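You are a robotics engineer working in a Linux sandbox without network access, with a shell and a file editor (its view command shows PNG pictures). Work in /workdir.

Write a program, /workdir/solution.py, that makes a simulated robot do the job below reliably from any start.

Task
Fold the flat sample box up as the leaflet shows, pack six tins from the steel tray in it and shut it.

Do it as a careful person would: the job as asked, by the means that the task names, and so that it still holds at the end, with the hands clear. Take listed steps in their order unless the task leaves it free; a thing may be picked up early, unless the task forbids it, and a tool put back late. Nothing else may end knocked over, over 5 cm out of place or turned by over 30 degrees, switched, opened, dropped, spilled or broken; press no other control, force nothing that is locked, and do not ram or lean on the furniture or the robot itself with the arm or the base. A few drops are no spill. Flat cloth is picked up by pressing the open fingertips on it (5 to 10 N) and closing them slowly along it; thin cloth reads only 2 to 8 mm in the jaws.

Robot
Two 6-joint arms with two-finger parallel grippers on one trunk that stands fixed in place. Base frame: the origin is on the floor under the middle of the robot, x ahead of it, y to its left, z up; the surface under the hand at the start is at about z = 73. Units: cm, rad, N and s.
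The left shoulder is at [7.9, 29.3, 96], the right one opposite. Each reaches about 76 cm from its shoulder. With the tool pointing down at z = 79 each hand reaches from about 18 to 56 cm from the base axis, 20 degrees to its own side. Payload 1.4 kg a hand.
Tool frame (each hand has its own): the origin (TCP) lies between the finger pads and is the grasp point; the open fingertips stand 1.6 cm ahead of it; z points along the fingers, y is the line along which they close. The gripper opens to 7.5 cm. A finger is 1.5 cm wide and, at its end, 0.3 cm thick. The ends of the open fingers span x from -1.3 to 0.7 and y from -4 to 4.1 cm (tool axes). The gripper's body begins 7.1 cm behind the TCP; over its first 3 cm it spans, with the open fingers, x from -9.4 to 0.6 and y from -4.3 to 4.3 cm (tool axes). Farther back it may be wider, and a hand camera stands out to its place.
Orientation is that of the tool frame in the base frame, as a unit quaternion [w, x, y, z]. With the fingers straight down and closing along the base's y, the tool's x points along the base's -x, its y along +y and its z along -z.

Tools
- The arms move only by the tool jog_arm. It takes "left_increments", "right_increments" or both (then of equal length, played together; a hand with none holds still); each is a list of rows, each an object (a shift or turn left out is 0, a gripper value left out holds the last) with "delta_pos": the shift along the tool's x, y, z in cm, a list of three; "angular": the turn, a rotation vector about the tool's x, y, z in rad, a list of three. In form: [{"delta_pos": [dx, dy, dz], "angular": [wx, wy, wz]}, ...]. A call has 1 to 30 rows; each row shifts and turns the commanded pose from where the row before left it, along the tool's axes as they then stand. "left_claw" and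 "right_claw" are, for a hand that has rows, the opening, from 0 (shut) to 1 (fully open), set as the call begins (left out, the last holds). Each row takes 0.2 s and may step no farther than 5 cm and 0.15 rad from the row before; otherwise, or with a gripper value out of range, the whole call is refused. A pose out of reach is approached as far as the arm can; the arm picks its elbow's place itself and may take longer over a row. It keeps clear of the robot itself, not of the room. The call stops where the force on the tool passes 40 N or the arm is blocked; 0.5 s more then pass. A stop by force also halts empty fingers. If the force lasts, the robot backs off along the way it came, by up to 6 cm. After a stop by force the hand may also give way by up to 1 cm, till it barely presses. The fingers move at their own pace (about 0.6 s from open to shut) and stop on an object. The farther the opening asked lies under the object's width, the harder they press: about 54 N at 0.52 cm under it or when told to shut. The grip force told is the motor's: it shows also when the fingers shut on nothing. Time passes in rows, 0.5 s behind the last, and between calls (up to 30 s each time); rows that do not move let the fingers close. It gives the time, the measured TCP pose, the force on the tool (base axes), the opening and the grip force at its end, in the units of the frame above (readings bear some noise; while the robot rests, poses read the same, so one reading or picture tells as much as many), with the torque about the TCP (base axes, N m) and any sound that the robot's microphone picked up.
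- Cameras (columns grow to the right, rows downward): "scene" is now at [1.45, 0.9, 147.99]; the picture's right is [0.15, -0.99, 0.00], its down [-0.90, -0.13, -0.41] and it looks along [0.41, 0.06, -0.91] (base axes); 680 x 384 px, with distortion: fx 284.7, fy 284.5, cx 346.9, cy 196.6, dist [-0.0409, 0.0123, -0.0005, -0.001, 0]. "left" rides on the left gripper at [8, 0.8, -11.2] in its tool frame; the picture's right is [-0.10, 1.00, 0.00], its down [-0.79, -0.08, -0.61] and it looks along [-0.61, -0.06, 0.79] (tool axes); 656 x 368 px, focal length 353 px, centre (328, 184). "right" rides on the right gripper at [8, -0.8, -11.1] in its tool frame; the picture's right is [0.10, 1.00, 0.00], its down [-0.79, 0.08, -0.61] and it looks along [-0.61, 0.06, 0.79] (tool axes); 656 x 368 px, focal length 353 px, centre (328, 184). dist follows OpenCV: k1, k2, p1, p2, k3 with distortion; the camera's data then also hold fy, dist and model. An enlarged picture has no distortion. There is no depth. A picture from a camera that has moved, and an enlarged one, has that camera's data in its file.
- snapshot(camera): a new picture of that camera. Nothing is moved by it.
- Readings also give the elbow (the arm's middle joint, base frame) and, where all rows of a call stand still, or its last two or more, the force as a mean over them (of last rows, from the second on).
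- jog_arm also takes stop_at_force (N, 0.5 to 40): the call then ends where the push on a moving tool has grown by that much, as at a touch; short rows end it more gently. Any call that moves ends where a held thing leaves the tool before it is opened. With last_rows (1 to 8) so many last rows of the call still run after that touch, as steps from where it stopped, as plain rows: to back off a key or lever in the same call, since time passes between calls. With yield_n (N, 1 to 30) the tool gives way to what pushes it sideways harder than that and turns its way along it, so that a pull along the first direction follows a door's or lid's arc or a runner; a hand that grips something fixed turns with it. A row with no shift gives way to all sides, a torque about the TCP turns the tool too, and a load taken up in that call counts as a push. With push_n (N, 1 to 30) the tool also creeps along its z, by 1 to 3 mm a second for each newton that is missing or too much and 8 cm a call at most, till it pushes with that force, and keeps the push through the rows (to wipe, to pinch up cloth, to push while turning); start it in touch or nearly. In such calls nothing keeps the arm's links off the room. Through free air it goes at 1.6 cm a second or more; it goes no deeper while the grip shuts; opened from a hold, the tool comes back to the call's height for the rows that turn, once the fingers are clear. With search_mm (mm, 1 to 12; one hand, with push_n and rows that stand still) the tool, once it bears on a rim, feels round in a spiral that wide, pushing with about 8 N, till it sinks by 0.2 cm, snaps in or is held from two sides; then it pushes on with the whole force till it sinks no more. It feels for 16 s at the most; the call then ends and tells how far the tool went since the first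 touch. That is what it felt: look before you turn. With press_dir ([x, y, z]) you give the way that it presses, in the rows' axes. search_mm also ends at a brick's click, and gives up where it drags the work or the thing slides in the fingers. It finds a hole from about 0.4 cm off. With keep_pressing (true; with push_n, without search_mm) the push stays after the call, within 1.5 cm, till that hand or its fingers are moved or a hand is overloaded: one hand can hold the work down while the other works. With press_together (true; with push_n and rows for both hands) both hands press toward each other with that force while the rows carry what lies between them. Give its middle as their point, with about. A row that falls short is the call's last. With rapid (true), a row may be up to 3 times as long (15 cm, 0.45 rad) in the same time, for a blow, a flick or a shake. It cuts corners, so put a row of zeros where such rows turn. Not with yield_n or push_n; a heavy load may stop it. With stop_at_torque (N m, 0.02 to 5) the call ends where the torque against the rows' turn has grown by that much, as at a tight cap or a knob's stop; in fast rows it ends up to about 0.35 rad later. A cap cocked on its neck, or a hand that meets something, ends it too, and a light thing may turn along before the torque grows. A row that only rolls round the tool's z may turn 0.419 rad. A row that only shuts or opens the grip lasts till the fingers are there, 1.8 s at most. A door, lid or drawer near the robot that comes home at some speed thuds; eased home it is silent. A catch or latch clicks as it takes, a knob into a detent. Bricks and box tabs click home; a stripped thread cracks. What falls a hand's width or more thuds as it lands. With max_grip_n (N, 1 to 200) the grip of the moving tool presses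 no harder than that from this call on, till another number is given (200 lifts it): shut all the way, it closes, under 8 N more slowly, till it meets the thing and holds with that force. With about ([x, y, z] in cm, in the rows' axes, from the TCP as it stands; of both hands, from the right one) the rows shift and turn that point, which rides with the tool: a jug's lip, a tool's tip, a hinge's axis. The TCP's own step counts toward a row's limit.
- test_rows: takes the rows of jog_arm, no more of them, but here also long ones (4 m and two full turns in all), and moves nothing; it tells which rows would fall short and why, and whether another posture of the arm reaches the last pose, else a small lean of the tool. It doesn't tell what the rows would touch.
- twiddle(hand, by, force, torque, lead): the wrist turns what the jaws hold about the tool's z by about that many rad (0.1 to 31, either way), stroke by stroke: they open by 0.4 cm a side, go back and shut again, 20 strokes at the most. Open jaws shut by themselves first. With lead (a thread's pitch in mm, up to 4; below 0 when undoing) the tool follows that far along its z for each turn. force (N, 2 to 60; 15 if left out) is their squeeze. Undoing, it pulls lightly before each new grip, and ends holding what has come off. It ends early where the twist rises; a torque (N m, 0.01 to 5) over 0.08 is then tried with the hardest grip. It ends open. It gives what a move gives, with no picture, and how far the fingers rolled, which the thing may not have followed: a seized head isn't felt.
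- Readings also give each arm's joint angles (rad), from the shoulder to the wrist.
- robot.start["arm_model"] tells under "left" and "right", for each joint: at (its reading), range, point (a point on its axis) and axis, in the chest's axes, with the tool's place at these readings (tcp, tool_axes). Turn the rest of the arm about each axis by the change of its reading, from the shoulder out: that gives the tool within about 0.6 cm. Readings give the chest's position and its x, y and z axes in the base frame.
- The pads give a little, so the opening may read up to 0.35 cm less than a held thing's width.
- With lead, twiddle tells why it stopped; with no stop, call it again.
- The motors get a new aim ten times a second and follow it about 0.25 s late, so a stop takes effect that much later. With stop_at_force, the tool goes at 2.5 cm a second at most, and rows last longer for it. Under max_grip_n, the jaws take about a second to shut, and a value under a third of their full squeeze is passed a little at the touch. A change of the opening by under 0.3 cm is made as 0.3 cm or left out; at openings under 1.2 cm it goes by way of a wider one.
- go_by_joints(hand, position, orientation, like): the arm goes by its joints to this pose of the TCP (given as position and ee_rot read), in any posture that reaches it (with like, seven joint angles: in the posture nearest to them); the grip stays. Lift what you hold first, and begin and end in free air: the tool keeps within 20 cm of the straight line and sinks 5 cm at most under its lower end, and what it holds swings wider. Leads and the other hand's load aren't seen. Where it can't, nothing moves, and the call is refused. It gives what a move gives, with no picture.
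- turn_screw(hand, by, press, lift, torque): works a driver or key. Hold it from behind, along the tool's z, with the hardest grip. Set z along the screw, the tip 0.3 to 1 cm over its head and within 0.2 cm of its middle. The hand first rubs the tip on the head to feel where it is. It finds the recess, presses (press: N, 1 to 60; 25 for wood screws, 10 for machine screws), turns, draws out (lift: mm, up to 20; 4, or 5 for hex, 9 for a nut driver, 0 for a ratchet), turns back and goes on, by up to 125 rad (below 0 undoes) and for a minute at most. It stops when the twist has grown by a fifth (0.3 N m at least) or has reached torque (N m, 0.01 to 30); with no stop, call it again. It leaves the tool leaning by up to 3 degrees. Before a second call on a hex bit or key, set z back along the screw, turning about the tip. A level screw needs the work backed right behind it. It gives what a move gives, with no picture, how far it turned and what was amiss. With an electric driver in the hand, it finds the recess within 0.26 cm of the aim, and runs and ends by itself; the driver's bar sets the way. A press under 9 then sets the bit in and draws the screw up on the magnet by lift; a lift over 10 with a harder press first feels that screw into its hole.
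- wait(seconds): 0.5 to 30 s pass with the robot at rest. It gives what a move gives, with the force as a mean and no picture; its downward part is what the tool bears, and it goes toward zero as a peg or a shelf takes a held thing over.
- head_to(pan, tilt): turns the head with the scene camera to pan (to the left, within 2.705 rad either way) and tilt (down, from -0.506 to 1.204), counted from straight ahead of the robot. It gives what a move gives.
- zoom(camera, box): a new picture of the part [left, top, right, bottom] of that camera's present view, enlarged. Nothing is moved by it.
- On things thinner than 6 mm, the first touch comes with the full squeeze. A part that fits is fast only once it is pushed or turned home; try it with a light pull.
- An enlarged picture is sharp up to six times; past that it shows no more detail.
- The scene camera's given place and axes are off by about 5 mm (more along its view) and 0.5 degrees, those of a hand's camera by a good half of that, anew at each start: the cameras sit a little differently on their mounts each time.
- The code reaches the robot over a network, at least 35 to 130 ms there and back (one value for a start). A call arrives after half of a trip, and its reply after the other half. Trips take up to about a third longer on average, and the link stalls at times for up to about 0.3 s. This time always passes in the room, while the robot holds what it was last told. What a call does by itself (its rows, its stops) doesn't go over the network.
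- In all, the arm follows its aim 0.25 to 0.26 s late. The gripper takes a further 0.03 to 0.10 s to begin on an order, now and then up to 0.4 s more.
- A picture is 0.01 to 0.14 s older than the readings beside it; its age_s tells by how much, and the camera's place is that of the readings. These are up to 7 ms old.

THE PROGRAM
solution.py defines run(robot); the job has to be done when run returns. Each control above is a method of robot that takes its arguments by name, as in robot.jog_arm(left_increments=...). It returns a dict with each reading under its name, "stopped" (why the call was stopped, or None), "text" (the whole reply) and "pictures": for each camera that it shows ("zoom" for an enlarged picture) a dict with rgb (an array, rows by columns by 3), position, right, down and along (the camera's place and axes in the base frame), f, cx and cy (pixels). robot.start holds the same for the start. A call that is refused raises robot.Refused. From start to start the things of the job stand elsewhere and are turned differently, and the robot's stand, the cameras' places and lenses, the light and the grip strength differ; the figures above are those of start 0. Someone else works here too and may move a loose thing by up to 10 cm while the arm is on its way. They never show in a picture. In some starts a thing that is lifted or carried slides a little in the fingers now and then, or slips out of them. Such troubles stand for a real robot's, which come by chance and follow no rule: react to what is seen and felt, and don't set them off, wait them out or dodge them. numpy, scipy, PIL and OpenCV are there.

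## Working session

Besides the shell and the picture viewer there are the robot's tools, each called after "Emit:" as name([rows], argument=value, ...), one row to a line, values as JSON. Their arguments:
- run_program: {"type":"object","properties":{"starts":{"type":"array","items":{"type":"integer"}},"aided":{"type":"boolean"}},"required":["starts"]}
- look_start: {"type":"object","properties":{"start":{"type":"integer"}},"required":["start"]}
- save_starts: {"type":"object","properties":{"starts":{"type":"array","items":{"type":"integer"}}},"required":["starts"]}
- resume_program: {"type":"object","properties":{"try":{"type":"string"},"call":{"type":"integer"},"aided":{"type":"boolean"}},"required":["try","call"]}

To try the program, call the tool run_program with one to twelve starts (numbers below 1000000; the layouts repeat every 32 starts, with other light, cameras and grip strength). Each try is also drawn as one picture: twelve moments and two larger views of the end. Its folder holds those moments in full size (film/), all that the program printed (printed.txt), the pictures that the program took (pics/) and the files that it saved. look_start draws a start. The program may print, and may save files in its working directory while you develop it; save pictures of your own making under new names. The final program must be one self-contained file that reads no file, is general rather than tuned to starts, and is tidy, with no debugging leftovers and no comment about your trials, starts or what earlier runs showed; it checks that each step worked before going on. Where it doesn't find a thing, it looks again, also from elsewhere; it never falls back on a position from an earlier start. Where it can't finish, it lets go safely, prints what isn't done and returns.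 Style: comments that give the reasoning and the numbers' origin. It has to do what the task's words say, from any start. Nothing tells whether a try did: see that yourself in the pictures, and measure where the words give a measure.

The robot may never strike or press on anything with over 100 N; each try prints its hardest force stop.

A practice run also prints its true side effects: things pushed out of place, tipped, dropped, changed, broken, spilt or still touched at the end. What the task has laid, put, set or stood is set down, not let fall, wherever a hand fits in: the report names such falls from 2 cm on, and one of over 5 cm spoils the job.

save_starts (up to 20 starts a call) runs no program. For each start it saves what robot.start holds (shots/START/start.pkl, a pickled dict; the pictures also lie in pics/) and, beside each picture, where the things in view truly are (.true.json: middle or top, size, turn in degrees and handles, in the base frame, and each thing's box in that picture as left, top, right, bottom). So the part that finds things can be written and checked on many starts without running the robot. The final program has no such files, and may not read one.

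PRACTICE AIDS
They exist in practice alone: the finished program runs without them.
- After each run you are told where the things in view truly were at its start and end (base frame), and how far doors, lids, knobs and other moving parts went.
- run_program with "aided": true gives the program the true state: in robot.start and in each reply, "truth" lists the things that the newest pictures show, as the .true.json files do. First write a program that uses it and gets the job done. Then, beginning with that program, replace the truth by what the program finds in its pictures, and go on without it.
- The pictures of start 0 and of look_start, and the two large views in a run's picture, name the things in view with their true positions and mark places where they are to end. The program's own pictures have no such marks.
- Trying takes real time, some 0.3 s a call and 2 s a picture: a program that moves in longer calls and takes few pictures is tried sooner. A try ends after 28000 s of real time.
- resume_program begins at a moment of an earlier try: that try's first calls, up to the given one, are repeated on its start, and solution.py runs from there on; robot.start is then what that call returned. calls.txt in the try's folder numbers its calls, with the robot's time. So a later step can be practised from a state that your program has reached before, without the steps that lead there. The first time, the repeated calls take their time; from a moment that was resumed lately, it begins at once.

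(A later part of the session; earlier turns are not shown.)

```bash
cd /workdir; cat dev/src/j_job.py dev/src/f_rig.py
```

```text
# ---------------------------------------------------------------- the job
class Unfinished(Exception):
    """A step could not be done, so those after it can't be either."""


LOCKED = {"front": 89.5, "rim": 85, "inner": 94.5, **SQUARE}  # the double wall holds the front ears, and they the sides
SHUT = {"back": 88, "lid": 93, "flap": 87}  # the lid's top then lies level on the walls


class Job(Packer):
    def __init__(self, robot):
        super().__init__(robot)
        self.top_bent, self.tab_presses = False, 0

    def pursue(self, what, attempt, measure, wanted, least, tries):
        """Attempt a step till the measure of it is as wanted. The least will do, if one more attempt doesn't better it."""
        spare = 1
        for _ in range(tries):
            if measure() >= wanted or measure() >= least and not spare:
                return
            try:
                enough = measure() >= least
                attempt()
                spare -= enough
            except Trouble as trouble:
                print(f"While {what}: {trouble}.")
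                self.recover()
        if measure() < least:
            raise Unfinished(what)

    def recover(self):
        """Let go of everything and look afresh."""
        for _ in range(3):
            with suppress(Trouble):
                self.let_go()
                for hand in list(self.carrying):
                    self.put_down(hand)
                return self.survey()
        raise Unfinished("finding the box")

    def begin(self):
        self.play({hand: [self.command(hand, PARKED[hand])] for hand in HANDS}, 20)
        self.survey()

    def fold_in_jaws(self, name):
        parts = ("rim", "inner") if name == "rim" else (name,)
        plan = self.arrange(lambda box: self.plan_pinch(box, name, self.angle(*parts)))
        top = plan.top
        if name == "rim":  # two creases in a row spring back twice as far
            self.expect({"rim": 0.75 * rest_after(top - YIELD), "inner": 0.25 * rest_after(top - YIELD)})
        elif name in SIDES and top > 130:  # pressed home, which bends its ears back a little
            self.expect({name: 82, f"{name} front ear": -8, f"{name} back ear": -8})
        else:
            self.expect({name: rest_after(top)})
        self.pinch(plan)
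        self.look(plan.hand)

    def raise_side(self, name):
        # A side stands after three goes, from these angles; the box is first put where all can be reached.
        if self.angle(name) < FLAT:
            for _ in range(2):
                if not self.shift_box(lambda box: all(self.plan_pinch(box, name, rest) for rest in (0, 17, 36)), settle=True):
                    break
        self.fold_in_jaws(name)

    def fold_ear(self, name):
        turn, place = self.arrange(lambda box: self.plan_ear(box, name, 165))
        self.hold(OTHER[turn.hand], place, 18)
        self.expect({name: 80, NET[name].parent: 84})
        self.turn(turn)
        self.look(turn.hand)

    def front_progress(self):
        """0: the front wall is flat; 1: its end is lifted; 2: it leans; 3: its top is bent over; 4: it is doubled."""
        front, bend = self.angle("front"), self.angle("rim", "inner")
        if front > 80 and bend > 160:
            return 4
        if front > 20 and self.top_bent:
            return 3
        return 2 if front > 28 else 1 if bend > 14.5 else 0

    def scoop_front(self):
        push, place = self.arrange(self.plan_scoop)
        self.hold(OTHER[push.hand], place, 22)
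        self.expect({"front": 42, "rim": self.angle("rim") + 3, "inner": self.angle("inner") + 2})
        poses = self.push(push)
        self.move(push.hand, [*poses[-2:], shifted(poses[-1], 3 * Z + self.world.box()[:3, 1])])
        self.look(push.hand)

    def bend_front(self):
        turn = self.arrange(lambda box: self.plan_bend(box, 119))
        self.unhold(OTHER[turn.hand])
        bent = front_shape(42, 57)
        self.expect(bent)
        self.turn(turn, 200)
        # From above, a bend looks much like a steeper wall. That the grip held to the end tells more.
        self.shapes, self.top_bent = [bent], True
        self.look(turn.hand)

    def roll_front(self):
        push, place = self.arrange(self.plan_roll)
        self.hold(OTHER[push.hand], place, 22)
        self.shapes = [{"front": 90, "rim": 74, "inner": 105, **SQUARE}, front_shape(52, 115), front_shape(50, 85), {}]
        self.roll(push)
        self.look_at_front(push.hand)

    def look_at_front(self, hand):
        """Once both tabs have clicked, the wall's shape is known better than a picture tells it."""
        if self.clicks >= 2:
            self.world, self.shapes = self.world.locking(LOCKED), [{}]
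        self.look(hand)

    def double_front(self):
        (lambda: self.fold_in_jaws("rim"), self.scoop_front, self.bend_front, self.roll_front)[self.front_progress()]()

    def seat_tabs(self):
        """Press on the wall's top till both tabs have clicked: in the middle first, then over each tab."""
        point = np.array([[(0, 5.3, -5.3)[self.tab_presses % 3], 7.25, WALL_HEIGHT + 0.1]])
        hand, place = self.arrange(lambda box: self.plan_press(box, point, DOUBLE_WALL))
        self.expect({"front": 89, "rim": 87, "inner": 92})
        self.press(hand, place, (10, 18, 26, 33))
        self.tab_presses += 1
        self.look_at_front(hand)

    def flatten_ear(self, name):
        push, place = self.arrange(lambda box: self.plan_flatten(box, name))
        self.hold(OTHER[push.hand], place, 14)
        self.expect({name: 93})
        poses = self.push(push)
        self.move(push.hand, [*poses[-3:], shifted(poses[-1], 5 * Z)], speed=8)
        self.look(push.hand)

    def lid_progress(self):
        """0: the back wall lies flat; 1: it leans; 2: the lid is ajar with its flap inside; 3: it is shut."""
        slope = self.angle("back", "lid")
        if self.angle("flap") > 70 and slope > 160:
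            return 3 if slope > 175 else 2
        return int(self.angle("back") > 25)

    def lift_lid(self):
        turn, place = self.arrange(self.plan_lift)
        self.hold(OTHER[turn.hand], place, 20)
        self.expect({"back": 37, "lid": 0, "flap": self.angle("flap")})
        self.turn(turn)

    def close_lid(self):
        push, place, tuck = self.arrange(self.plan_close)
        self.hold(tuck.hand, place, 16)
        flap = self.angle("flap")
        self.expect(SHUT, {"back": 87, "lid": 80, "flap": 85}, {"back": 87, "lid": 88, "flap": flap}, {"back": 50, "lid": 53, "flap": flap})
        self.close(push, tuck)

    def press_lid(self):
        points = apply(self.folded(np.eye(4))["lid"], [[u, FLAP_V + 2, 0] for u in (0, 3, -3)])
        hand, place = self.arrange(lambda box: self.plan_press(box, points, ("lid", "flap")))
        self.expect(SHUT)
        self.press(hand, place, (10, 14))

    def shut_lid(self):
        (self.lift_lid, self.close_lid, self.press_lid)[self.lid_progress()]()
        self.survey()

    def steps(self):
        """The job in the leaflet's order: what is being done, the attempt, its measure, the wanted and least measure, the tries."""
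        def by_angle(what, attempt, name, *rest):
            return what, lambda: attempt(name), lambda: self.angle(name), *rest

        ears = [f"{side} {end} ear" for end in ("back", "front") for side in ("far", "near")]
        return [("finding the box", self.begin, lambda: bool(self.first_sight), 1, 1, 2),
                *(by_angle(f"raising the {name} side", self.raise_side, name, 76, 66, 11) for name in SIDES),
                *(by_angle(f"folding the {name} in", self.fold_ear, name, 70, 60, 5) for name in ears),
                ("doubling the front wall", self.double_front, self.front_progress, 4, 4, 14),
                ("locking the tabs", self.seat_tabs, lambda: self.tab_presses >= (1 if self.clicks >= 2 else 3), 1, 1, 6),
                # Wings and flap can only be creased against the table, so before the back wall rises.
                *(by_angle(f"folding the {name} in", self.fold_in_jaws, name, 86, 80, 10) for name in ("far wing", "near wing")),
                by_angle("folding the flap in", self.fold_in_jaws, "flap", 42, 36, 8),
                *(by_angle(f"pressing the {name} home", self.flatten_ear, name, 87, 80, 4) for name in ears[:2]),
                ("packing the tins", self.pack, lambda: len(self.room.packed), TIN_COUNT, TIN_COUNT, 8),
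                ("shutting the lid", self.shut_lid, self.lid_progress, 3, 3, 9)]


def run(robot):
    job = Job(robot)
    steps = job.steps()
    try:
        while steps:
            job.pursue(*steps[0])
            steps.pop(0)
        print("The box is folded, holds six tins and is shut.")
    except Unfinished as step:
        print(f"Failed at {step}. Not done: " + "; ".join(what for what, *_ in steps) + ".")
        job.let_go()
    for hand in HANDS:
        with suppress(Trouble):
            job.park(hand)


# ---------------------------------------------------------------- moving and looking
class Trouble(Exception):
    """A step did not go as it should."""


class Jam(Trouble):
    """The card resists more than a crease does."""


def shifted(pose, by):
    return frame(pose[:3, :3], pose[:3, 3] + by)


def between(a, b, share):
    turn = rot(share * rotvec(a[:3, :3].T @ b[:3, :3]))
    return frame(a[:3, :3] @ turn, a[:3, 3] + share * (b[:3, 3] - a[:3, 3]))


def gap_between(a, b):
    """Distance and angle between two poses."""
    return np.linalg.norm(b[:3, 3] - a[:3, 3]), np.linalg.norm(rotvec(a[:3, :3].T @ b[:3, :3]))


def read_pose(reply, hand):
    return frame(Rotation.from_quat(np.roll(reply[hand + "_ee_rot"], -1)).as_matrix(), reply[hand + "_position"])


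STIFFNESS = np.array([300.0, 380.0, 290.0, 13.0, 11.0, 12.0])  # N m per rad
GIVE = 0.01  # cm per N that pads and gears give, unseen by the readings
TIN_GRIP = np.array([-0.25, 0, 0.9])  # where a tin's axis crosses the pads
OTHER = {"left": "right", "right": "left"}
# Where the hands wait: high, and out of the head camera's way.
PARKED = {"left": frame(axes(-Z, [-1, -0.3, 0]), [30, 38, 99]), "right": frame(axes(-Z, -X), [32, -46, 99])}


class Rig:
    """The robot's calls in terms of true poses, and the world model kept up with them."""

    def __init__(self, robot):
        self.robot, self.world = robot, World()
        self.last = robot.start
        self.world.note_readings(self.last)
        self.aim = {hand: read_pose(self.last, hand) for hand in HANDS}  # as commanded
        self.room = Room()
        self.held = {}  # the true poses of hands that hold the box
        self.carrying = {}  # for a hand that has a tin: where it took it
        self.claw = dict.fromkeys(HANDS, 1.0)  # as commanded
        self.clicks = 0

    def call(self, name, **arguments):
        try:
            reply = getattr(self.robot, name)(**arguments)
        except self.robot.Refused as refusal:
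            raise Trouble(f"{name} was refused: {refusal}") from refusal
        self.clicks += sum(line.count("click") for line in reply["text"].split("heard:")[1:])
        if "left_position" in reply:
            self.last = reply
            self.world.note_readings(reply)
        return reply

    def command(self, hand, pose, push=None, at=None):
        """What to command for the tool to be at this pose while it pushes with a force at a point."""
        if push is None:
            return self.world.reading_for(hand, pose)
        reading = self.world.reading_for(hand, shifted(pose, GIVE * push))
        q = arm_angles(hand, reading)[0]
        unloaded, points, joint_axes = arm_chain(hand, q)
        at = apply(pose, TIP * Z) if at is None else at
        torque = np.sum(joint_axes * np.cross(at - points, push), 1) / 100
        return arm_chain(hand, q + torque / STIFFNESS)[0] @ inverse(unloaded) @ reading

    def play(self, paths, speed, resumes=3, **options):
        """Run through commanded poses, both hands in step, at about speed cm/s."""
        paths = {hand: [self.aim[hand], *path] for hand, path in paths.items()}
        legs = max(map(len, paths.values())) - 1
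        rows = {hand: [path[0]] for hand, path in paths.items()}
        for leg in range(legs):
            ends = {hand: (path[min(leg, len(path) - 1)], path[min(leg + 1, len(path) - 1)]) for hand, path in paths.items()}
            shift, turn = np.max([gap_between(*pair) for pair in ends.values()], 0)
            count = int(max(1, np.ceil(max(shift, 8 * turn) / (0.2 * speed)), np.ceil(max(shift / 4.5, turn / 0.14))))
            for hand, pair in ends.items():
                rows[hand] += [between(*pair, (k + 1) / count) for k in range(count)]
        total = max(map(len, rows.values())) - 1
        self.claw = {hand: options.get(hand + "_claw", claw) for hand, claw in self.claw.items()}
        for first in range(0, total, 30):
            steps = {hand + "_increments": [{"delta_pos": d[:3, 3].tolist(), "angular": rotvec(d[:3, :3]).tolist()}
                                            for d in (inverse(a) @ b for a, b in zip(poses[first:first + 30], poses[first + 1:]))]
                     for hand, poses in rows.items()}
            reply = self.call("jog_arm", **steps, **options)
            cut_short = reply["stopped"] or "out of reach" in reply["text"]
            for hand in rows:
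                self.aim[hand] = read_pose(reply, hand) if cut_short else rows[hand][min(first + 30, total)]
            # The robot takes card that touches both open jaws for a held thing, and stops where it comes free.
            freed = re.search(r"row (\d+) \((\w+) hand\): the held thing left", reply["text"])
            if freed and self.claw[freed[2]] > 0 and resumes:
                return self.play({hand: poses[first + int(freed[1]):] for hand, poses in rows.items()}, 1.05 * speed, resumes - 1, **options)
            if cut_short:
                raise Trouble(reply["stopped"] or "a pose was out of reach")
        return reply

    def move(self, hand, poses, speed=10, opening=None, grip=None, push=None):
        options = {} if opening is None else {hand + "_claw": float(np.clip(opening / OPEN, 0, 1))}
        if grip is not None:
            options["max_grip_n"] = grip
        return self.play({hand: [self.command(hand, pose, push) for pose in np.reshape(poses, (-1, 4, 4))]}, speed, **options)

    def set_jaws(self, hand, opening, grip=None, rows=3):
        options = {hand + "_claw": float(np.clip(opening / OPEN, 0, 1)), **({} if grip is None else {"max_grip_n": grip})}
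        return self.play({hand: [self.aim[hand]] * rows}, 10, **options)

    def force(self, hand):
        return np.array(self.last[hand + "_wrist_force"])

    def bear_down(self, hand, pose, at, force, split=None):
        """Press on something level, by feel. Gives the pose at which the tool just bears.

        With split (a level direction and a distance), both open fingertips are
        to bear: the hand is rocked till the load lies that far from between them.
        """
        _, points, joint_axes = arm_chain(hand, arm_angles(hand, pose)[0])
        levers = np.cross(joint_axes, at - points)
        stiffness = np.linalg.inv(levers.T @ (levers / STIFFNESS[:, None]) / 100 + GIVE * np.eye(3))[2, 2]
        # The tips must stick before the joints are commanded to take a load, or they would stray.
        for sink in 3 / stiffness + np.arange(8) * max(0.2, 5 / stiffness):
            self.move(hand, shifted(pose, -sink * Z), speed=3)
            if self.force(hand)[2] > 6:
                break
        else:
            raise Trouble("nothing to press on")
        sink, rock, step = sink - (self.force(hand)[2] - 1) / stiffness, 0.0, 0.0
        axis, most = np.cross(split[0], Z) if split else X, 1.0
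        for _ in range(6):
            seated = shifted(turn_about(at, rock * axis) @ pose, -sink * Z)
            self.play({hand: [self.command(hand, seated, -force * Z, at)]}, 4)
            felt = self.force(hand)[2] - 1
            off = 100 * (self.last[hand + "_moment"] @ axis) / max(felt, 8) - split[1] if split else 0.0
            # Once both tips bear, a degree moves the load from one to the other, so the steps halve.
            most /= 2 if off * step < 0 else 1
            # Beyond the table's edge the second tip never bears; 2.4 degrees put it well below the card.
            step = 0.0 if -2 < off < 0.8 else np.clip(rock + rad(most) * np.sign(off), -0.07, 0.042) - rock
            if abs(felt - force) < 4 and abs(step) < 0.003:
                break
            sink += np.clip((force - felt) / stiffness, -0.4, 0.4) - 0.25 * OPEN * min(step, 0)
            rock += step
        return seated

    def steer(self, targets, speed=7, push=None, **options):
        """A step to true poses under a load that changes slowly, as that of a yielding crease does.

        Each joint is commanded as far beyond its goal as it last trailed its command.
        """
        paths = {}
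        for hand, pose in targets.items():
            trail = arm_angles(hand, self.aim[hand])[0] - arm_angles(hand, read_pose(self.last, hand))[0]
            reading = self.command(hand, pose, (push or {}).get(hand))
            q = arm_angles(hand, reading)[0]
            paths[hand] = [arm_chain(hand, q + trail)[0] @ inverse(arm_chain(hand, q)[0]) @ reading]
        return self.play(paths, speed, **options)

    def here(self, hand):
        """The true pose at which the tool is meant to rest."""
        return self.world.pose_for(hand, self.aim[hand])

    def balls(self, hand):
        return arm_balls(hand, self.world.tool(hand), self.world.true_joints(hand), self.world.opening[hand])

    def route(self, hand, goal, opening):
        """The shortest clear way through free air: straight in the joints, by way of a place near each end."""
        start = self.here(hand)
        stage = Stage(max(opening, self.world.opening[hand]), self.world.frames(), other=self.balls(OTHER[hand]))
        # An end that is a little tight must not rule out every way.
        need = min(0.3, self.room.spare(hand, np.array([[start], [goal]]), [stage]).min() - 0.15)

        def line(a, b):
            return np.array([arm_chain(hand, a + t * (b - a))[0] for t in np.linspace(0, 1, 2 + int(np.abs(b - a).max() / 0.07))[1:]])

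        def clear(a, b):
            return self.room.spare(hand, line(a, b)[:, None], [stage]).min() >= need

        def around(pose):
            """Joint angles for the pose, and for places higher up, drawn back and aside that can be reached from it."""
            inward = unit((arm_base(hand) - pose[:3, 3]) * [1, 1, 0])
            shifts = [height * (Z + share * inward) for height in (0, 6, 12, 20) for share in (0, 0.6)]
            shifts += [height * Z + way for height in (0, 5) for way in (-5 * pose[:3, 2], -10 * pose[:3, 2], 7 * X, -7 * X, 7 * Y, -7 * Y)]
            q, room = self.room.reach(hand, frames_of(pose[:3, :3], pose[:3, 3] + np.array(shifts[1:])))
            return [q[0]] + [via for via in q[1:][room[1:] > 0.06] if clear(q[0], via)]

        def ways():
            yield arm_angles(hand, np.array([start, goal]))[0]
            firsts, lasts = around(start), around(goal)
            for middle in ([], [arm_angles(hand, PARKED[hand])[0]]):
                found = [np.array([firsts[0], a, *middle, b, lasts[0]]) for a in firsts for b in lasts]
                yield from sorted(found, key=lambda q: np.linalg.norm(np.diff(q, axis=0), axis=1).sum())[::1 + len(found) // 150]

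        for q in ways():
            legs = [(a, b) for a, b in zip(q, q[1:]) if np.any(a != b)]
            if all(clear(a, b) for a, b in sorted(legs, key=lambda leg: -np.abs(leg[0] - leg[1]).max())):
                return [pose for a, b in legs for pose in line(a, b)][:-1] + [goal]
        return None

    def travel(self, hand, goal, opening=None):
        opening = self.world.opening[hand] if opening is None else opening
        poses = self.route(hand, goal, opening)
        if poses is None:
            raise Trouble(f"no clear way for the {hand} hand")
        self.move(hand, [*poses[:-1][1::2], poses[-1]], speed=22, opening=opening)
        # In free air the tool follows within 0.5 cm; more means that a stop has changed the robot's command.
        shift, turn = gap_between(self.aim[hand], read_pose(self.last, hand))
        if shift > 0.7 or turn > 0.03:
            self.aim[hand] = read_pose(self.last, hand)
            self.move(hand, goal)

    def unhold(self, hand):
        if hand in self.held:
            pose = self.held.pop(hand)
            self.move(hand, [pose, shifted(pose, 3 * Z)], speed=8)

    def draw_back(self, hand, pose):
        """Withdraw by 5 cm: along the fingers and up, or as nearly so as the arm can."""
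        inward = unit((arm_base(hand) - pose[:3, 3]) * [1, 1, 0])
        ends = [shifted(pose, 5 * unit(way)) for way in (0.4 * Z - pose[:3, 2], -pose[:3, 2], Z, Z + 0.6 * inward, Z - 0.6 * inward, Z + 1.5 * inward)]
        self.move(hand, max(ends, key=lambda end: min(self.room.reach(hand, end)[1], 0.05)), speed=7)

    def park(self, hand):
        """Take a hand out of the way. Where the model knows no clear way from it, it first draws back."""
        self.unhold(hand)
        for _ in range(4):
            here = self.here(hand)
            if gap_between(here, PARKED[hand])[0] < 3:
                return
            with suppress(Trouble):
                if self.route(hand, PARKED[hand], self.world.opening[hand]):
                    return self.travel(hand, PARKED[hand])
                self.draw_back(hand, here)
        raise Trouble(f"no clear way to park the {hand} hand")
```

```bash
cd /workdir; cat dev/src/g_eyes.py dev/src/e_world.py
```

```text
HEAD_POSES = [(-0.2, 1.1), (0.25, 1.0), (-0.55, 0.95)]  # pan and tilt; the first shows box and tray alike
TIN_COUNT = 6
# The lid's wings come down to 8.7 cm from the middle and its flap to v = 5.9. These spots
# keep about a centimetre from them and between the tins, and more between the rows for a finger.
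SPOTS = np.array([[u, v, CARD + TIN_HEIGHT / 2] for v in (-3.3, 2.6) for u in (5.55, 0, -5.55)])
CLEARLY = 6  # the lead in score by which one reading of a picture must beat another


class Eyes(Rig):
    """Looks that tell where things are and what a step has done to the card."""

    def __init__(self, robot):
        super().__init__(robot)
        self.shapes = [{}]  # what the creases may have become since the last look, the likeliest first
        self.calibrated, self.worked = set(), set()  # hands and creases
        self.random = np.random.default_rng(0)
        self.head = None
        self.first_sight = None  # the head's first view, and the box's pose in it
        self.world.put_box(frame(rot(Z * rad(BEST_PLACE[2])), [*BEST_PLACE[:2], TABLE_Z]), 20)  # that is: anywhere

    def snap(self, camera):
        return self.masked(camera, self.call("snapshot", camera=camera)["pictures"][camera])

    def zoom(self, wide, points):
        """An enlarged part of the head's view that shows these points."""
        pixels = wide.project(points, self.world.camera(wide))
        low, high = np.clip([pixels.min(0) - 12, pixels.max(0) + 12], 0, wide.size)
        return self.masked("scene", self.call("zoom", camera="scene", box=[*map(int, low), *map(int, high)])["pictures"]["zoom"])

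    def masked(self, camera, picture):
        """A view in which the robot's plate and the tins in the box and in the hand hide the card."""
        view = self.world.view(camera, picture)
        view.bare = view.hidden.copy()
        if camera == "scene":
            view.hide(box_corners((5, PLATE_FRONT), (-45, 45), (PLATE_TOP,)), self.world.camera(view), grow=2)
        tins = [apply(self.world.box(), middle) for middle in self.room.packed]
        for middle in tins + [apply(self.world.tool(hand), TIN_GRIP) for hand in self.carrying]:
            view.hide(Drum(middle).corners(), self.world.camera(view), grow=4)
        return view

    def expect(self, shape, *others):
        """The creases are about to be bent. They may end in this shape, short of it, beyond it or in one of the others."""
        now = self.world.angles()
        self.worked.update(shape)
        count = 1 + int(max(abs(angle - now[name]) for name, angle in shape.items()) / 15)
        self.shapes = [{name: now[name] + share * (angle - now[name]) for name, angle in shape.items()}
                       for share in (*np.linspace(1, 0, count + 1), 1 + 1 / count)] + list(others)

    def weigh(self, view, worlds):
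        """The world that explains a view best, and whether it does so clearly. In a tie the first wins."""
        fits = [world.fit(view) for world in worlds]
        fits[0].score += CLEARLY / 2
        best = max(fits, key=lambda fit: fit.score)
        return best, not any(fit.differs(best) and fit.score > best.score - CLEARLY for fit in fits)

    def check(self, hand):
        """Just before a touch: place the box anew by this hand's camera, so that the arm's errors cancel."""
        view, box = self.snap(hand), self.world.box()
        for shift in (0.6, 2.0):
            fit = self.world.supposing({}, box, shift, wander=1.5).fit(view)
            if fit.good:
                self.world = fit.world
                moved, turned = gap_between(box, self.world.box())
                if moved > 2.5 or turned > rad(7):
                    raise Trouble("the box has moved")
                return view
        # Some views show few edges; then it must do that the green is where it should be.
        card, wrong = self.world.silhouette(view)
        if wrong > 0.15 * card + 5:
            raise Trouble("the box is not as it was")
        return view

    def look(self, hand):
        """See what a step has done: by this hand's camera if that leaves no doubt, else by the head's."""
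        fit, clear = self.weigh(self.snap(hand), [self.world.supposing(shape, self.world.box(), 1.0) for shape in self.shapes])
        if fit.good and clear:
            self.world, self.shapes = fit.world, [{}]
        else:
            self.survey()

    def survey(self):
        """With both hands out of the way, find the box and all else anew by the head's camera."""
        for hand in HANDS:
            self.park(hand)
        found = False
        for pan, tilt in HEAD_POSES:
            if self.head != (pan, tilt):
                self.call("head_to", pan=pan, tilt=tilt)
                self.head = pan, tilt
                self.world.doubt("scene_mount", [0.1] * 6)
            wide = self.snap("scene")
            close = self.place_box(wide)
            if close:
                found = True
                self.room.standing = find_standing(wide, self.world.camera(wide), self.world.frames()) or self.room.standing
                # The edge is sought before the box comes near it, but with all that is known of the camera by now.
                first, box = self.first_sight = self.first_sight or (wide, self.world.box())
                self.room.put_edge(find_table_edge(first, self.world.camera(first), box))
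                if self.count_tins(wide, close) >= TIN_COUNT:
                    return
        if not found:
            raise Trouble("the box is not to be seen")

    def place_box(self, wide):
        """Find the box by its outline, then its pose and shape by its edges in an enlarged view. Gives that view, or None."""
        before = self.world
        placed = [find_box(wide, before.camera(wide), {**before.angles(), **shape}, before.box(), np.arange(-64, 65, 4))
                  for shape in self.shapes]
        worlds = [before.supposing(shape, pose, 0.8) for shape, (pose, _) in zip(self.shapes, placed)]
        self.world = worlds[int(np.argmax([score for _, score in placed]))]
        close = self.zoom(wide, np.vstack([place_cuts(world.frames(), slice(None))[0] for world in worlds[:1] + [self.world]]))
        fit = self.weigh(close, worlds)[0]
        for name in sorted(self.worked):  # a crease whose panels aren't where they should be may stand at any angle
            if fit.doubts(name):
                others = [fit.world.supposing({name: angle}, fit.world.box()).fit(close) for angle in range(-10, 141, 15)]
                best = max(others, key=lambda other: other.score)
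                fit = best if best.score > fit.score + CLEARLY else fit
        self.world = fit.world if fit.good else before
        if not fit.good:
            return None
        self.shapes = [{}]
        return close

    def count_tins(self, wide, close):
        """Note which tins are packed, which are loose, and where the tray stands. Gives their number."""
        box, room, tins = self.world.box(), self.room, []
        if self.world.angles()["back"] > 20:  # the raised lid hides them, and they are all in by then
            return TIN_COUNT

        def outside(at):
            return NET["floor"].outside(apply(inverse(box), at))

        def search(view, height, points, margin, pitch, least):
            corner = np.min(points, 0)[:2] - margin
            found = find_tins(view, self.world.camera(view), TABLE_Z + height + TIN_HEIGHT, corner, np.max(points, 0)[:2] + margin - corner, pitch)
            return [at for at, score in found if score > least]

        rough = search(wide, TRAY_FLOOR, [[room.edge, -60], [75, 50]], 0, 0.2, 0.5)
        rough = [at for at in rough if outside(at) > 0 and all(slab.outside(at) > 0 for slab in room.standing)]
        while rough:
            near = np.linalg.norm(np.subtract(rough, rough[0]), axis=1) < 20
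            group, rough = np.array(rough)[near], list(np.array(rough)[~near])
            view = self.zoom(wide, np.vstack([group + 8 * way for way in (X, -X, Y, -Y)]))
            tins += [at for at in search(view, TRAY_FLOOR, group, 11, 0.12, 0.55)
                     if outside(at) > 0 and all(np.linalg.norm(at - other) > 3 for other in tins)]
        tray, count = find_tray(tins, room.tray)
        if count > max(1, len(tins) - 2):
            room.put_tray(tray)
        on_tray = [bool(room.tray_parts) and room.tray_parts[0].outside(at) < 0 for at in tins]
        tins = [at if on else at - TRAY_FLOOR * Z for at, on in zip(tins, on_tray)]
        inside = [apply(inverse(box), at) for at in search(close, CARD, apply(box, SPOTS), 6, 0.12, 0.55) if outside(at) < -1.5]
        # A tin that was felt in the jaws till it stood in the box is there, even if shadow hides it.
        unseen = [old for old in room.packed if all(np.linalg.norm(old - at) > 3 for at in inside)]
        tidy = [np.all(np.abs(SPOTS - at) < [1.15, 1.3, 1], 1).any() for at in inside]
        room.packed = [at for at, good in zip(inside, tidy) if good] + unseen[:max(TIN_COUNT - len(inside) - len(tins), 0)]
        room.loose = tins + [apply(box, at) for at, good in zip(inside, tidy) if not good]
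        return len(room.packed) + len(room.loose)

    def calibrate(self, hand):
        """Learn an arm's and its camera's errors from three views of the box, as unlike as the arm allows."""
        turns, seen = leanings((0, 18, 36), 8, 12), []
        targets = apply(self.world.box(), [[0, 0, 0], [-6, 6, 0], [-6, -6, 0]])
        poses = frames_of(turns, targets[:, None] - turns @ apply(LENS[hand], 29 * Z)).reshape(-1, 4, 4)
        q, room = arm_angles(hand, poses)
        keep = (room > 0.25) & (poses[:, 2, 3] > TABLE_Z + 11)  # till then the tips may be 2.5 cm off
        poses, q = poses[keep], q[keep] * [1, 1, 1, 1, 1, 0.6]
        clear = self.room.spare(hand, poses[:, None], [Stage(OPEN, self.world.frames(), other=self.balls(OTHER[hand]))]) > 1.5
        poses, q, before = poses[clear], q[clear], self.world
        for _ in range(min(3, len(poses))):
            merit = cdist(q, seen).min(1) if seen else -np.abs(q[:, 5]) / 2
            k = np.argmax(merit - 0.8 * slant(poses[:, :3, :3]) + self.random.uniform(0, 0.15, len(q)))
            self.travel(hand, poses[k], OPEN)
            view, world = self.snap(hand), self.world
            # The errors may be beyond one fit's reach, so it begins from several guesses.
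            guesses = self.random.multivariate_normal(world.x, world.cov, 8)
            fit = max((world.fit(view, guess) for guess in (world.x, *guesses)), key=lambda fit: fit.score)
            if not fit.good or len(fit.found) < 0.75 * len(fit.expected):
                self.world = before
                raise Trouble(f"the {hand} hand's camera does not see the box as the head's did")
            self.world = fit.world
            seen.append(q[k])
        self.room.offsets[hand] = rad(self.world.x[SLOT[hand + "_offset"]])
        self.calibrated.add(hand)

    def approach(self, hand, place, opening):
        """Take a hand to a pose given in the box frame, with the other out of the way unless it holds, and look from there."""
        if OTHER[hand] not in self.held:
            self.park(OTHER[hand])
        self.unhold(hand)
        if hand not in self.calibrated:
            self.calibrate(hand)
        self.travel(hand, self.world.box() @ place, opening)
        self.check(hand)


# ---------------------------------------------------------------- what is where
TABLE_Z = 73.0
HANDS = ("left", "right")


def blocks(**sizes):
    ends = np.cumsum(list(sizes.values()))
    return {name: np.arange(end - size, end) for (name, size), end in zip(sizes.items(), ends)}


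# The state, in cm and degrees. A joint truly stands at its reading plus a fixed
# offset plus a small play that changes as it moves; a mount is a camera's error.
SLOT = blocks(box=6, creases=len(CREASES), scene_mount=6, left_offset=6, left_play=6, left_mount=6,
              right_offset=6, right_play=6, right_mount=6)
SLOT.update({name: SLOT["creases"][[k]] for k, name in enumerate(CREASES)})
PLAY = np.array([0.12, 0.12, 0.15, 0.3, 0.3, 0.2])
# The hand cameras' places in their tool frames; the pictures' own are noisy.
LENS = {hand: frame(Rotation.from_matrix(np.array([[0.098 * s, -0.787, -0.609], [0.995, 0.078 * s, 0.059 * s],
                                                   [0, -0.612, 0.791]])).as_matrix(), [8.0, -0.79 * s, -11.2])
        for hand, s in SIGN.items()}


def carried_by(crease):
    """For each panel: does it turn with this crease?"""
    def hangs(name):
        return name is not None and (name == crease or hangs(NET[name].parent))
    return np.array([hangs(name) for name in NET])


CARRIED = {name: carried_by(name) for name in CREASES}


def twists(pose_of, x, slots):
    """How a pose moves (shift at the origin, turn) per unit of each of these state values."""
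    back, result = inverse(pose_of(x)), []
    for k in slots:
        nudged = x.copy()
        nudged[k] += 1e-4
        d = (pose_of(nudged) @ back) / 1e-4
        result.append([*d[:3, 3], d[2, 1], d[0, 2], d[1, 0]])
    return np.array(result).T


class World:
    """A Kalman filter over the box, its creases, and the errors of arms and cameras."""

    def __init__(self):
        spread = np.zeros(SLOT["right_mount"][-1] + 1)
        spread[SLOT["box"]] = 1
        spread[SLOT["creases"]] = 0.3
        spread[SLOT["scene_mount"]] = [0.5, 0.5, 0.8, 0.5, 0.5, 0.5]
        for hand in HANDS:
            spread[SLOT[hand + "_offset"]] = [1.0, 1.3, 1.5, 3.0, 2.0, 2.0]
            spread[SLOT[hand + "_play"]] = PLAY
            spread[SLOT[hand + "_mount"]] = [0.2, 0.2, 0.25, 0.3, 0.3, 0.3]
        self.x, self.cov = np.zeros(len(spread)), np.diag(spread ** 2)
        self.joints, self.opening = {}, {}
        self.locked = ()  # creases that can no longer move

    def assume(self, name, value, spread):
        """Forget what was known of a part of the state, and take this instead."""
        slots = SLOT[name]
        self.cov[slots, :] = self.cov[:, slots] = 0
        self.cov[slots, slots] = np.square(spread)
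        self.x[slots] = value

    def doubt(self, name, spread):
        self.cov[SLOT[name], SLOT[name]] += np.square(spread)

    def put_box(self, pose, shift):
        """The box lies on the table within about shift cm of this pose."""
        self.assume("box", [*pose[:2, 3], 0, 0, 0, deg(yaw_of(pose))], [shift, shift, 0.03, 0.1, 0.1, 1 + 2.5 * shift])

    def supposing(self, shape, pose=None, shift=0.6, wander=3.0):
        """A copy in which some creases are about at the angles of shape, and the box about at pose.

        The other folded creases may have wandered by so many degrees, as they do whenever the card is handled.
        """
        world = copy(self)
        world.x, world.cov = self.x.copy(), self.cov.copy()
        for name, angle in self.angles().items():
            if name in self.locked:
                continue
            if name in shape:
                world.assume(name, shape[name], 2.5 if name in ("rim", "inner") else 5)
            else:
                k = SLOT[name][0]
                world.cov[k, k] = max(world.cov[k, k], (wander if abs(angle) > 3 else 0.3) ** 2)
        if pose is not None:
            world.put_box(pose, shift)
        return world

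    def locking(self, shape):
        """A copy in which some creases are at the angles of shape for good."""
        world = self.supposing({})
        for name, angle in shape.items():
            world.assume(name, angle, 0.5)
        world.locked = tuple(shape)
        return world

    def note_readings(self, reply):
        for hand in HANDS:
            q = np.delete(reply[hand + "_joint angles"], 2)
            # The play is new after about half a radian of travel.
            keep = np.exp(-np.abs(q - self.joints.get(hand, q)) / 0.5)
            slots = SLOT[hand + "_play"]
            self.x[slots] *= keep
            self.cov[slots, :] *= keep[:, None]
            self.cov[:, slots] *= keep
            self.cov[slots, slots] += PLAY ** 2 * (1 - keep ** 2)
            self.joints[hand], self.opening[hand] = q, reply[hand + "_grip_width"]

    def box(self, x=None):
        b = (self.x if x is None else x)[SLOT["box"]]
        return frame(rot(Z * rad(b[5])) @ rot(rad([b[3], b[4], 0])), b[:3] + TABLE_Z * Z)

    def angles(self, x=None):
        return dict(zip(CREASES, (self.x if x is None else x)[SLOT["creases"]]))

    def frames(self, x=None):
        return panel_frames(self.angles(x), self.box(x))

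    def joint_error(self, hand, q, x):
        return rad(x[SLOT[hand + "_offset"]] + x[SLOT[hand + "_play"]] + sag(hand, q))

    def true_joints(self, hand, x=None):
        return self.joints[hand] + self.joint_error(hand, self.joints[hand], self.x if x is None else x)

    def tool(self, hand, x=None):
        """Where the tool truly is."""
        return arm_chain(hand, self.true_joints(hand, x))[0]

    def reading_for(self, hand, pose):
        """The pose to command for the tool to be truly at this one."""
        q = arm_angles(hand, pose)[0]
        return arm_chain(hand, q - self.joint_error(hand, q, self.x))[0] @ inverse(arm_chain(hand, q)[0]) @ pose

    def pose_for(self, hand, reading):
        q = arm_angles(hand, reading)[0]
        return arm_chain(hand, q + self.joint_error(hand, q, self.x))[0] @ inverse(arm_chain(hand, q)[0]) @ reading

    def camera(self, view, x=None):
        x = self.x if x is None else x
        mount = x[SLOT[view.camera + "_mount"]]
        if view.camera == "scene":
            return frame(rot(rad(mount[3:])) @ view.pose[:3, :3], view.pose[:3, 3] + mount[:3])
        return self.tool(view.camera, x) @ LENS[view.camera] @ frame(rot(rad(mount[3:])), mount[:3])

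    def view(self, camera, picture):
        """A picture taken at the last readings, with the arms masked out."""
        view = View(camera, picture)
        pose = self.camera(view)
        for hand in HANDS:
            pieces = arm_pieces(hand, self.true_joints(hand), self.opening[hand])
            for piece in pieces[:5] if hand == camera else pieces:
                view.hide(piece, pose, grow=12 if hand == camera else 3)
        return view

    def edge_slopes(self, view, x, index, normal):
        """Pixels of these edge points, and how they move along their normals with the state."""
        frames, pose = self.frames(x), self.camera(view, x)
        points = place_cuts(frames, index)[0]
        pixels = view.project(points, pose)
        pull = np.column_stack([np.sum((view.project(points + 0.01 * e, pose) - pixels) * normal, 1) / 0.01 for e in (X, Y, Z)])
        wrench = np.hstack([pull, np.cross(points, pull)])
        slope = np.zeros((len(index), len(x)))
        slope[:, SLOT["box"]] = wrench @ twists(self.box, x, SLOT["box"])
        for name in CREASES:
            axis = rad(frames[name][:3, :3] @ NET[name].axis)
            twist = np.r_[np.cross(apply(frames[name], NET[name].pivot), axis), axis]
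            slope[:, SLOT[name][0]] = (wrench @ twist) * CARRIED[name][CUT_PANEL[index]]
        slots = np.concatenate([SLOT[key] for key in SLOT if key.startswith(view.camera + "_")])
        slope[:, slots] = -wrench @ twists(lambda at: self.camera(view, at), x, slots)
        return pixels, slope

    def silhouette(self, view):
        """The area (square cm) of card that this view should show, and that over which its green says otherwise."""
        pose, frames = self.camera(view), self.frames()
        pixels = np.mgrid[4:view.size[0]:8, 4:view.size[1]:8].reshape(2, -1).T
        pixels = pixels[view.shows(pixels)]
        if not len(pixels):
            return 0.0, 0.0
        table = view.onto_plane(pixels, pose, TABLE_Z)
        share = first_panel_hit(frames, pose[:3, 3], table)
        card = np.isfinite(share)
        beside = np.all(np.abs(apply(inverse(frames["floor"]), table)[:, :2] - [0, -6.5]) < [19, 30], 1)
        area = (8 * np.minimum(share, 1) * ((table - pose[:3, 3]) @ pose[:3, 2]) / view.focal[0]) ** 2
        return area[card].sum(), area[(card | beside) & (card != view.green(pixels[None])[0])].sum()

    def fit(self, view, start=None, rounds=9):
        """Move the state till the model's cut edges lie on those seen (iterated Kalman update).

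        Each edge is looked for only as far off as the state's doubt allows, and
        counts the less the farther it lies from what the others say.
        """
        x = (self.x if start is None else start).copy()
        prior = np.linalg.inv(self.cov)
        cov = self.cov
        for turn in range(rounds):
            expected, _, normal = visible_cuts(view, self.camera(view, x), self.frames(x))
            pixels, slope = self.edge_slopes(view, x, expected, normal)
            reach = np.clip(2.5 * np.sqrt(np.sum(slope @ cov * slope, 1)) + 2.5, 3, 45)
            offset = find_edges(view, pixels, normal, reach)
            index, offset, slope, reach = (a[~np.isnan(offset)] for a in (expected, offset, slope, reach))
            step = np.zeros(len(x))
            for scale in (1.0, 0.6, 0.4, 0.3, 0.25):
                # Neighbouring points share their errors, hence a noise of as much as 1.8 pixels.
                trust = (1 + ((slope @ step - offset) / (scale * reach)) ** 2) ** (-1 if turn < 4 else -2) / 1.8 ** 2
                weight = prior + slope.T @ (slope * trust[:, None])
                step = np.linalg.solve(weight, prior @ (self.x - x) + slope.T @ (trust * offset))
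            x += step
            cov = np.linalg.inv(weight) + self.cov * 0.25 ** (turn + 1) * (turn < rounds - 3)
        world = copy(self)
        world.x, world.cov = x, (cov + cov.T) / 2
        return Fit(world, view, expected, index[np.abs(slope @ step - offset) < 1.5], (x - self.x) @ prior @ (x - self.x))


class Fit:
    """A world fitted to a view, and how well it explains that view."""

    def __init__(self, world, view, expected, found, strain):
        self.world, self.expected, self.found = world, expected, found
        self.card, self.wrong = world.silhouette(view)
        self.agrees = self.wrong < 0.15 * self.card + 5
        self.good = self.agrees and len(found) >= max(12, 0.6 * len(expected))
        self.score = len(found) - 0.7 * (len(expected) - len(found)) - 0.5 * self.wrong - 0.3 * strain

    def doubts(self, name):
        """Are most of the edges missing that this crease should bring into view?"""
        expected, found = (CARRIED[name][CUT_PANEL[index]].sum() for index in (self.expected, self.found))
        return found < 0.5 * expected - 2

    def differs(self, other):
        return np.abs(self.world.x - other.world.x)[SLOT["creases"]].max() > 12
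```

```bash
cd /workdir; cat dev/lab2.py dev/spy.py dev/off.py dev/mk.sh dev/f.sh dev/g.sh dev/tabs.py dev/x1.py dev/res.py; nproc; ls runs | tail -15
```

```text
import pickle,time,base64,zlib,traceback
np.set_printoptions(precision=2,suppress=True,linewidth=250)
SHORT={'right side':'near','left side':'far','right front ear':'near front ear','right back ear':'near back ear','left front ear':'far front ear','left back ear':'far back ear','front wall':'front','wall top':'rim','inner wall':'inner','back wall':'back','lid':'lid','lid flap':'flap','right lid wing':'near wing','left lid wing':'far wing'}
LOG=open('log.txt','w');NC=[0];SNAP={};LOOKS=[];TRUTH={};T0=time.time();STEP=[0]
def log(*a): print(NC[0],*a,file=LOG,flush=True)
def ff(v,n=1): return ','.join('%.*f'%(n,x) for x in np.ravel(v))
def sh(k): return k.replace(' front ear','F').replace(' back ear','B').replace(' wing','W')
def wrap(cls,name):
    def deco(f):
        old=getattr(cls,name);setattr(cls,name,lambda s,*a,**k:f(old,s,*a,**k))
    return deco
def state(s): return {k:v for k,v in s.__dict__.items() if k not in('robot','last','first_sight') and not callable(v)}
@wrap(Rig,'call')
def _(old,s,name,**kw):
    try: r=old(s,name,**kw)
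    finally: NC[0]+=1
    if r.get('truth') and r.get('pictures'):
        tr=r['truth'];TRUTH['a']={SHORT.get(t['name'][16:],t['name']):t['now'] for t in tr if 'now' in t}
        for t in tr:
            if t['name']=='flat sample box': TRUTH['b']=[*t['centre'][:2],(t['yaw']+360)%360-180]
    ex=[l for l in r['text'].split('\n') if l and not l.startswith(('left_','right_','chest','head','t:')) and 'allow a turn' not in l and 'so far' not in l]
    if ex and (name=='jog_arm' or 'heard' in r['text']): log('TEXT',ex)
    return r
@wrap(Rig,'play')
def _(old,s,paths,speed,*a,**kw):
    try: return old(s,paths,speed,*a,**kw)
    finally:
        for h in paths:
            r=s.last;B=s.world.box();T=inverse(B)@s.world.tool(h);R=B[:3,:3]
            log(h[0],'tip',ff(apply(T,TIP*Z)),'z',ff(T[:3,2],2),'e',ff((read_pose(r,h)[:3,3]-s.aim[h][:3,3])@R),'F',ff(np.array(r[h+'_wrist_force'])@R,0),'M',ff(np.array(r[h+'_moment'])@R,2),'w',r[h+'_grip_width'],round(r[h+'_gripper_force']))
FITS=[]
@wrap(World,'fit')
def _(old,s,*a,**k):
    f=old(s,*a,**k);FITS.append(f);return f
@wrap(Eyes,'masked')
def _(old,s,camera,picture):
    LOOKS.append((NC[0],camera,{k:v for k,v in picture.items() if k!='rgb'},pickle.dumps(state(s)),dict(TRUTH)));return old(s,camera,picture)
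def tell(s,tag):
    w=s.world;a=w.angles();t=TRUTH.get('a',{});f=[f for f in FITS if f.world is w] or FITS[-1:]
    rv=[g.score for g in FITS if f and g.differs(f[-1])]
    log(tag,*['%s%d/%d w%d/%d s%d%s'%('' if f.good else 'BAD ',len(f.found),len(f.expected),f.wrong,f.card,f.score,' r%d'%max(rv) if rv else '') for f in f[-1:]],'box',ff(w.x[SLOT['box']][[0,1,5]]),ff(TRUTH.get('b',[])),
        ' '.join('%s=%.0f%s'%(sh(k),a[k],'/%.0f'%t[k] if k in t else '') for k in a if abs(a[k])>1.5 or abs(t.get(k,0))>1.5));FITS.clear()
def told(name,tag):
    @wrap(Eyes,name)
    def _(old,s,*a,**k):
        if FITS and name=='place_box': tell(s,'UNSURE')
        try: return old(s,*a,**k)
        finally:
            if FITS: tell(s,tag+' '+(a[0][0] if isinstance(a[0],str) else ''))
told('check','check');told('look','LOOK');told('place_box','SURVEY');told('calibrate','CAL')
@wrap(Eyes,'count_tins')
def _(old,s,*a):
    n=old(s,*a);r=s.room
    log('TINS',n,'edge %.1f'%r.edge,'tray',None if r.tray is None else ff([*r.tray[:2,3],deg(yaw_of(r.tray))%180],0),'stand',[ff([*k.outline.min(0),*k.outline.max(0)],0) for k in r.standing],'loose',len(r.loose),'packed',[ff(p[:2]) for p in r.packed]);return n
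def say(p):
    if isinstance(p,Pinch): return '%s %s along %s flip %d skew %d back %.1f top %.0f'%(p.name,p.hand,p.along,p.flip,p.skew,p.back,p.top)
    if isinstance(p,Push): return '%s m%.1f z %s'%(p.hand,p.merit,ff(p.poses[1][:3,2]))
    if isinstance(p,np.ndarray): return 'at '+ff(p[:3,3],0)+' z '+ff(p[:3,2]) if p.ndim==2 else ff(p)
    if isinstance(p,list): return ' '.join('%s:%s'%(ff(q[0][:2],0),''.join(sorted({k[0][0] for k in q[1]}))) for q in p)
    return ' | '.join(map(say,p)) if isinstance(p,tuple) else str(p)
@wrap(Hands,'arrange')
def _(old,s,planner):
    p=old(s,planner);log('PLAN',say(p));return p
for nm in('drag','slide'):
    @wrap(Hands,nm)
    def _(old,s,h,p,goal,nm=nm):
        log('PLAN',nm,h,say(p),'to',ff([*goal[:2,3],deg(yaw_of(goal))]));return old(s,h,p,goal)
@wrap(Packer,'take_tin')
def _(old,s,tin,h,pick):
    log('PLAN take',h,ff(tin),'z',ff(pick[:3,2],2),'y',ff(pick[:3,1],2));r=old(s,tin,h,pick);log('TAKEN',ff(r,2));return r
@wrap(Packer,'tins_near')
def _(old,s,view,middle,reach):
    r=old(s,view,middle,reach);log('SEEN',reach,[ff((a-middle)[:2],2) for a in r]);return r
@wrap(Packer,'set_tin')
def _(old,s,h,inside,spot,place):
    log('PLAN set',h,ff(spot),'z',ff(place[:3,2],2),'y',ff(place[:3,1],2));old(s,h,inside,spot,place);log('SET',ff(s.room.packed[-1],2))
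@wrap(Job,'pursue')
def _(old,s,what,attempt,*a):
    def att():
        SNAP[NC[0]]=pickle.dumps((state(s),what,s.first_sight and s.room.edge));log('STEP',what,'t=%d real=%d'%(s.last['t'],time.time()-T0))
        if len(SNAP)%5==0: dump()
        if time.time()-T0>CAP: raise Unfinished('time cap')
        try: attempt()
        except Trouble as e: log('TROUBLE',e,[f.name for f in traceback.extract_tb(e.__traceback__) if f.name not in('_','<lambda>','att')]);raise
    if STOP and what.startswith(STOP): raise Unfinished('stop')
    return old(s,what,att,*a)
STOP=None;CAP=3900
def dump(): pickle.dump(SNAP,open('snap.pkl','wb'));pickle.dump(LOOKS,open('looks.pkl','wb'))
for c in (World,Room,Slab,Drum): c.__module__='solmod'
import sys,types
sys.modules['solmod']=types.ModuleType('solmod');sys.modules['solmod'].__dict__.update(World=World,Room=Room,Slab=Slab,Drum=Drum)
_run=run
def run(robot):
    if 'RESUME' in globals():
        d,what,edge=pickle.loads(zlib.decompress(base64.b64decode(RESUME[1])));NC[0]=RESUME[0]
        @wrap(Job,'__init__')
        def _(old,s,robot): old(s,robot);s.__dict__.update(d);s.first_sight=True
        @wrap(Job,'steps')
        def _(old,s):
            st=old(s);s.first_sight=None;return st[[x[0] for x in st].index(what):]
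        globals()['find_table_edge']=lambda *a:edge
    try: _run(robot)
    finally: log('END real=%d'%(time.time()-T0));dump()
SPY=[0]
def peek(s,cam='scene'):
    r=s.call('snapshot',camera=cam);a=TRUTH.get('a',{})
    LOOKS.append((NC[0],cam,{},b'',{}))
    log('PEEK',ff(TRUTH.get('b',[])),' '.join('%s=%.0f'%(sh(k),a[k]) for k in CREASES if k in a and abs(a[k])>1.5))
@wrap(Rig,'play')
def _(old,s,paths,speed,*a,**kw):
    try: return old(s,paths,speed,*a,**kw)
    finally:
        if SPY[0] and SPY[0] in paths: peek(s)
# offline: load a job state. usage: exec(open('/workdir/dev/off.py').read()); s=load('058_start11',321)
import sys,pickle,types,os,glob
os.chdir('/tmp')
src=''.join(open(f).read() for f in sorted(glob.glob('/workdir/dev/src/*.py')))+open('/workdir/dev/lab2.py').read()
exec(src,globals())
def load(run,call):
    d,what,edge=pickle.loads(pickle.load(open(glob.glob('/workdir/runs/%s*/snap.pkl'%run)[0],'rb'))[call])
    s=Job.__new__(Job);s.top_bent=False;s.__dict__.update(d);return s
def worst(s,hand,pose,stage):
    q=arm_angles(hand,pose)[0];b=arm_balls(hand,pose,q,stage.opening);out=[]
    for name,p in NET.items():
        g=np.where(ON_FINGER&(name in stage.touched),9,p.distance(apply(inverse(stage.frames[name]),b)))-RADII-KEEP;out.append((round(g.min(),2),name,int(g.argmin())))
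    for name,sl in [('thing',k) for k in s.room.obstacles()]+[('table',s.room.table),('plate',ROBOT_BODY[0])]:
        g=sl.distance(b)-RADII-KEEP
        if name=='plate': g=np.where(ON_HAND,g,99)
        if name=='table' and 'table' in stage.touched: g=np.where(ON_FINGER,9,g)
        out.append((round(g.min(),2),name,int(g.argmin())))
    return [(float(a),n,(np.round(HAND_BALLS[k,[0,2,5]],1).tolist() if k<len(HAND_BALLS) else 'link')) for a,n,k in sorted(out)[:2]]
def why(s,n=3,holder=False):
    old=s.choose
    def choose(hand,poses,stages,cost,batch=250):
        r=old(hand,poses,stages,cost,batch)
        if holder or stages[0].other is None:
            q,room=s.room.reach(hand,poses);ok=np.flatnonzero(room.min(1)>0.05);print(hand,'reachable',len(ok),'of',len(poses),'result',r)
            if not len(ok): k=room.min(1).argmax();print('   best room',room[k].round(2),'q',q[k,room[k].argmin()].round(2))
            for i in ok[np.argsort(cost[ok])[:n]]:
                sp=np.array([s.room.spare(hand,poses[[i]][:,[j]],[st])[0] for j,st in enumerate(stages)]);j=sp.argmin()
                print('  ',i,round(cost[i],2),np.round(poses[i,1,:3,2],2),np.round(poses[i,1,:3,0],2),np.round(sp,1),j,worst(s,hand,poses[i,j],stages[j]))
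        return r
    s.choose=choose
#!/bin/bash
# dev build: dev/mk.sh [extra files]; final: dev/mk.sh final
cd /workdir
if [ "$1" = final ]; then cat dev/src/*.py > solution.py; else cat dev/src/*.py dev/lab2.py $(for e in "$@"; do echo dev/$e.py; done) > solution.py; fi
python3 -c "import ast;ast.parse(open('solution.py').read())"; python3 -m pyflakes solution.py 2>/dev/null | head
#!/bin/bash
# dev/f.sh RUN regexOfStep [nth-from-last] : lines of steps matching
W=500 /workdir/dev/g.sh $1 ${2:-0} ${3:-9999} "${4:-.}" | sed -E 's/ (far|near)(B|W)=[-0-9\/]*//g; s/ M [-0-9.,]*//; s/ tip / /; s/\(the readings.*//; s/; the commanded.*//' | cut -c1-${C:-150}
#!/bin/bash
# dev/g.sh RUN [from] [to] [regex]
d=$(ls -d /workdir/runs/$1* | tail -1); awk -v a=${2:-0} -v b=${3:-99999} '$1>=a&&$1<=b' $d/log.txt | grep -E "${4:-PLAN|LOOK|SURVEY|UNSURE|TEXT|TROUBLE|CAL|BAD|TINS|END}" | cut -c1-${W:-220}
import pickle,sys,glob,numpy as np
for run in sys.argv[1:]:
    L=pickle.load(open(glob.glob('/workdir/runs/%s*/looks.pkl'%run)[0],'rb'));last=None;print(run)
    for n,cam,pic,st,T in L:
        a=T.get('a',{})
        if all(k in a for k in('front','rim','inner')):
            f,r,i=a['front'],a['rim'],a['inner']
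            if (r+i>150 or last and last[1]+last[2]>150) and (last is None or max(abs(np.subtract(last,(f,r,i))))>0.25):
                c=np.radians(np.cumsum([f,r,i]));l=np.array([4.9,.68,4.96]);print('  ',n,f,r,i,'sum %.1f tab v %.2f z %.2f'%(f+r+i,7.66+l@np.cos(c),l@np.sin(c)),{k[:6]:a[k] for k in('near','far','near front ear','far front ear') if k in a})
            last=(f,r,i)
@wrap(Hands,'roll')
def _(old,s,push):
    SPY[0]=push.hand
    try: old(s,push)
    finally: SPY[0]=0
@wrap(Hands,'turn')
def _(old,s,push,*a):
    SPY[0]=push.hand
    try: old(s,push,*a)
    finally: SPY[0]=0
@wrap(Job,'double_front')
def _(old,s):
    s.world=s.world.supposing({'front':40,'rim':16,'inner':30})
    s.bend_front();s.roll_front();raise SystemExit
Job.recover=lambda s:sys.exit()
_r2=run
def run(robot):
    with suppress(SystemExit): _r2(robot)
# python3 dev/res.py run call -> dev/resume.py
import pickle,sys,glob,zlib,base64
d=pickle.load(open(glob.glob('/workdir/runs/%s*/snap.pkl'%sys.argv[1])[0],'rb'))[int(sys.argv[2])]
open('/workdir/dev/resume.py','w').write('RESUME=(%s,%r)\n'%(sys.argv[2],base64.b64encode(zlib.compress(d))))
2
062_start11
063_start11
064_start11
065_start0
065_start10
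065_start13
065_start14
065_start19
065_start2
065_start20
065_start23
065_start30
065_start4
065_start6
065_start9
```

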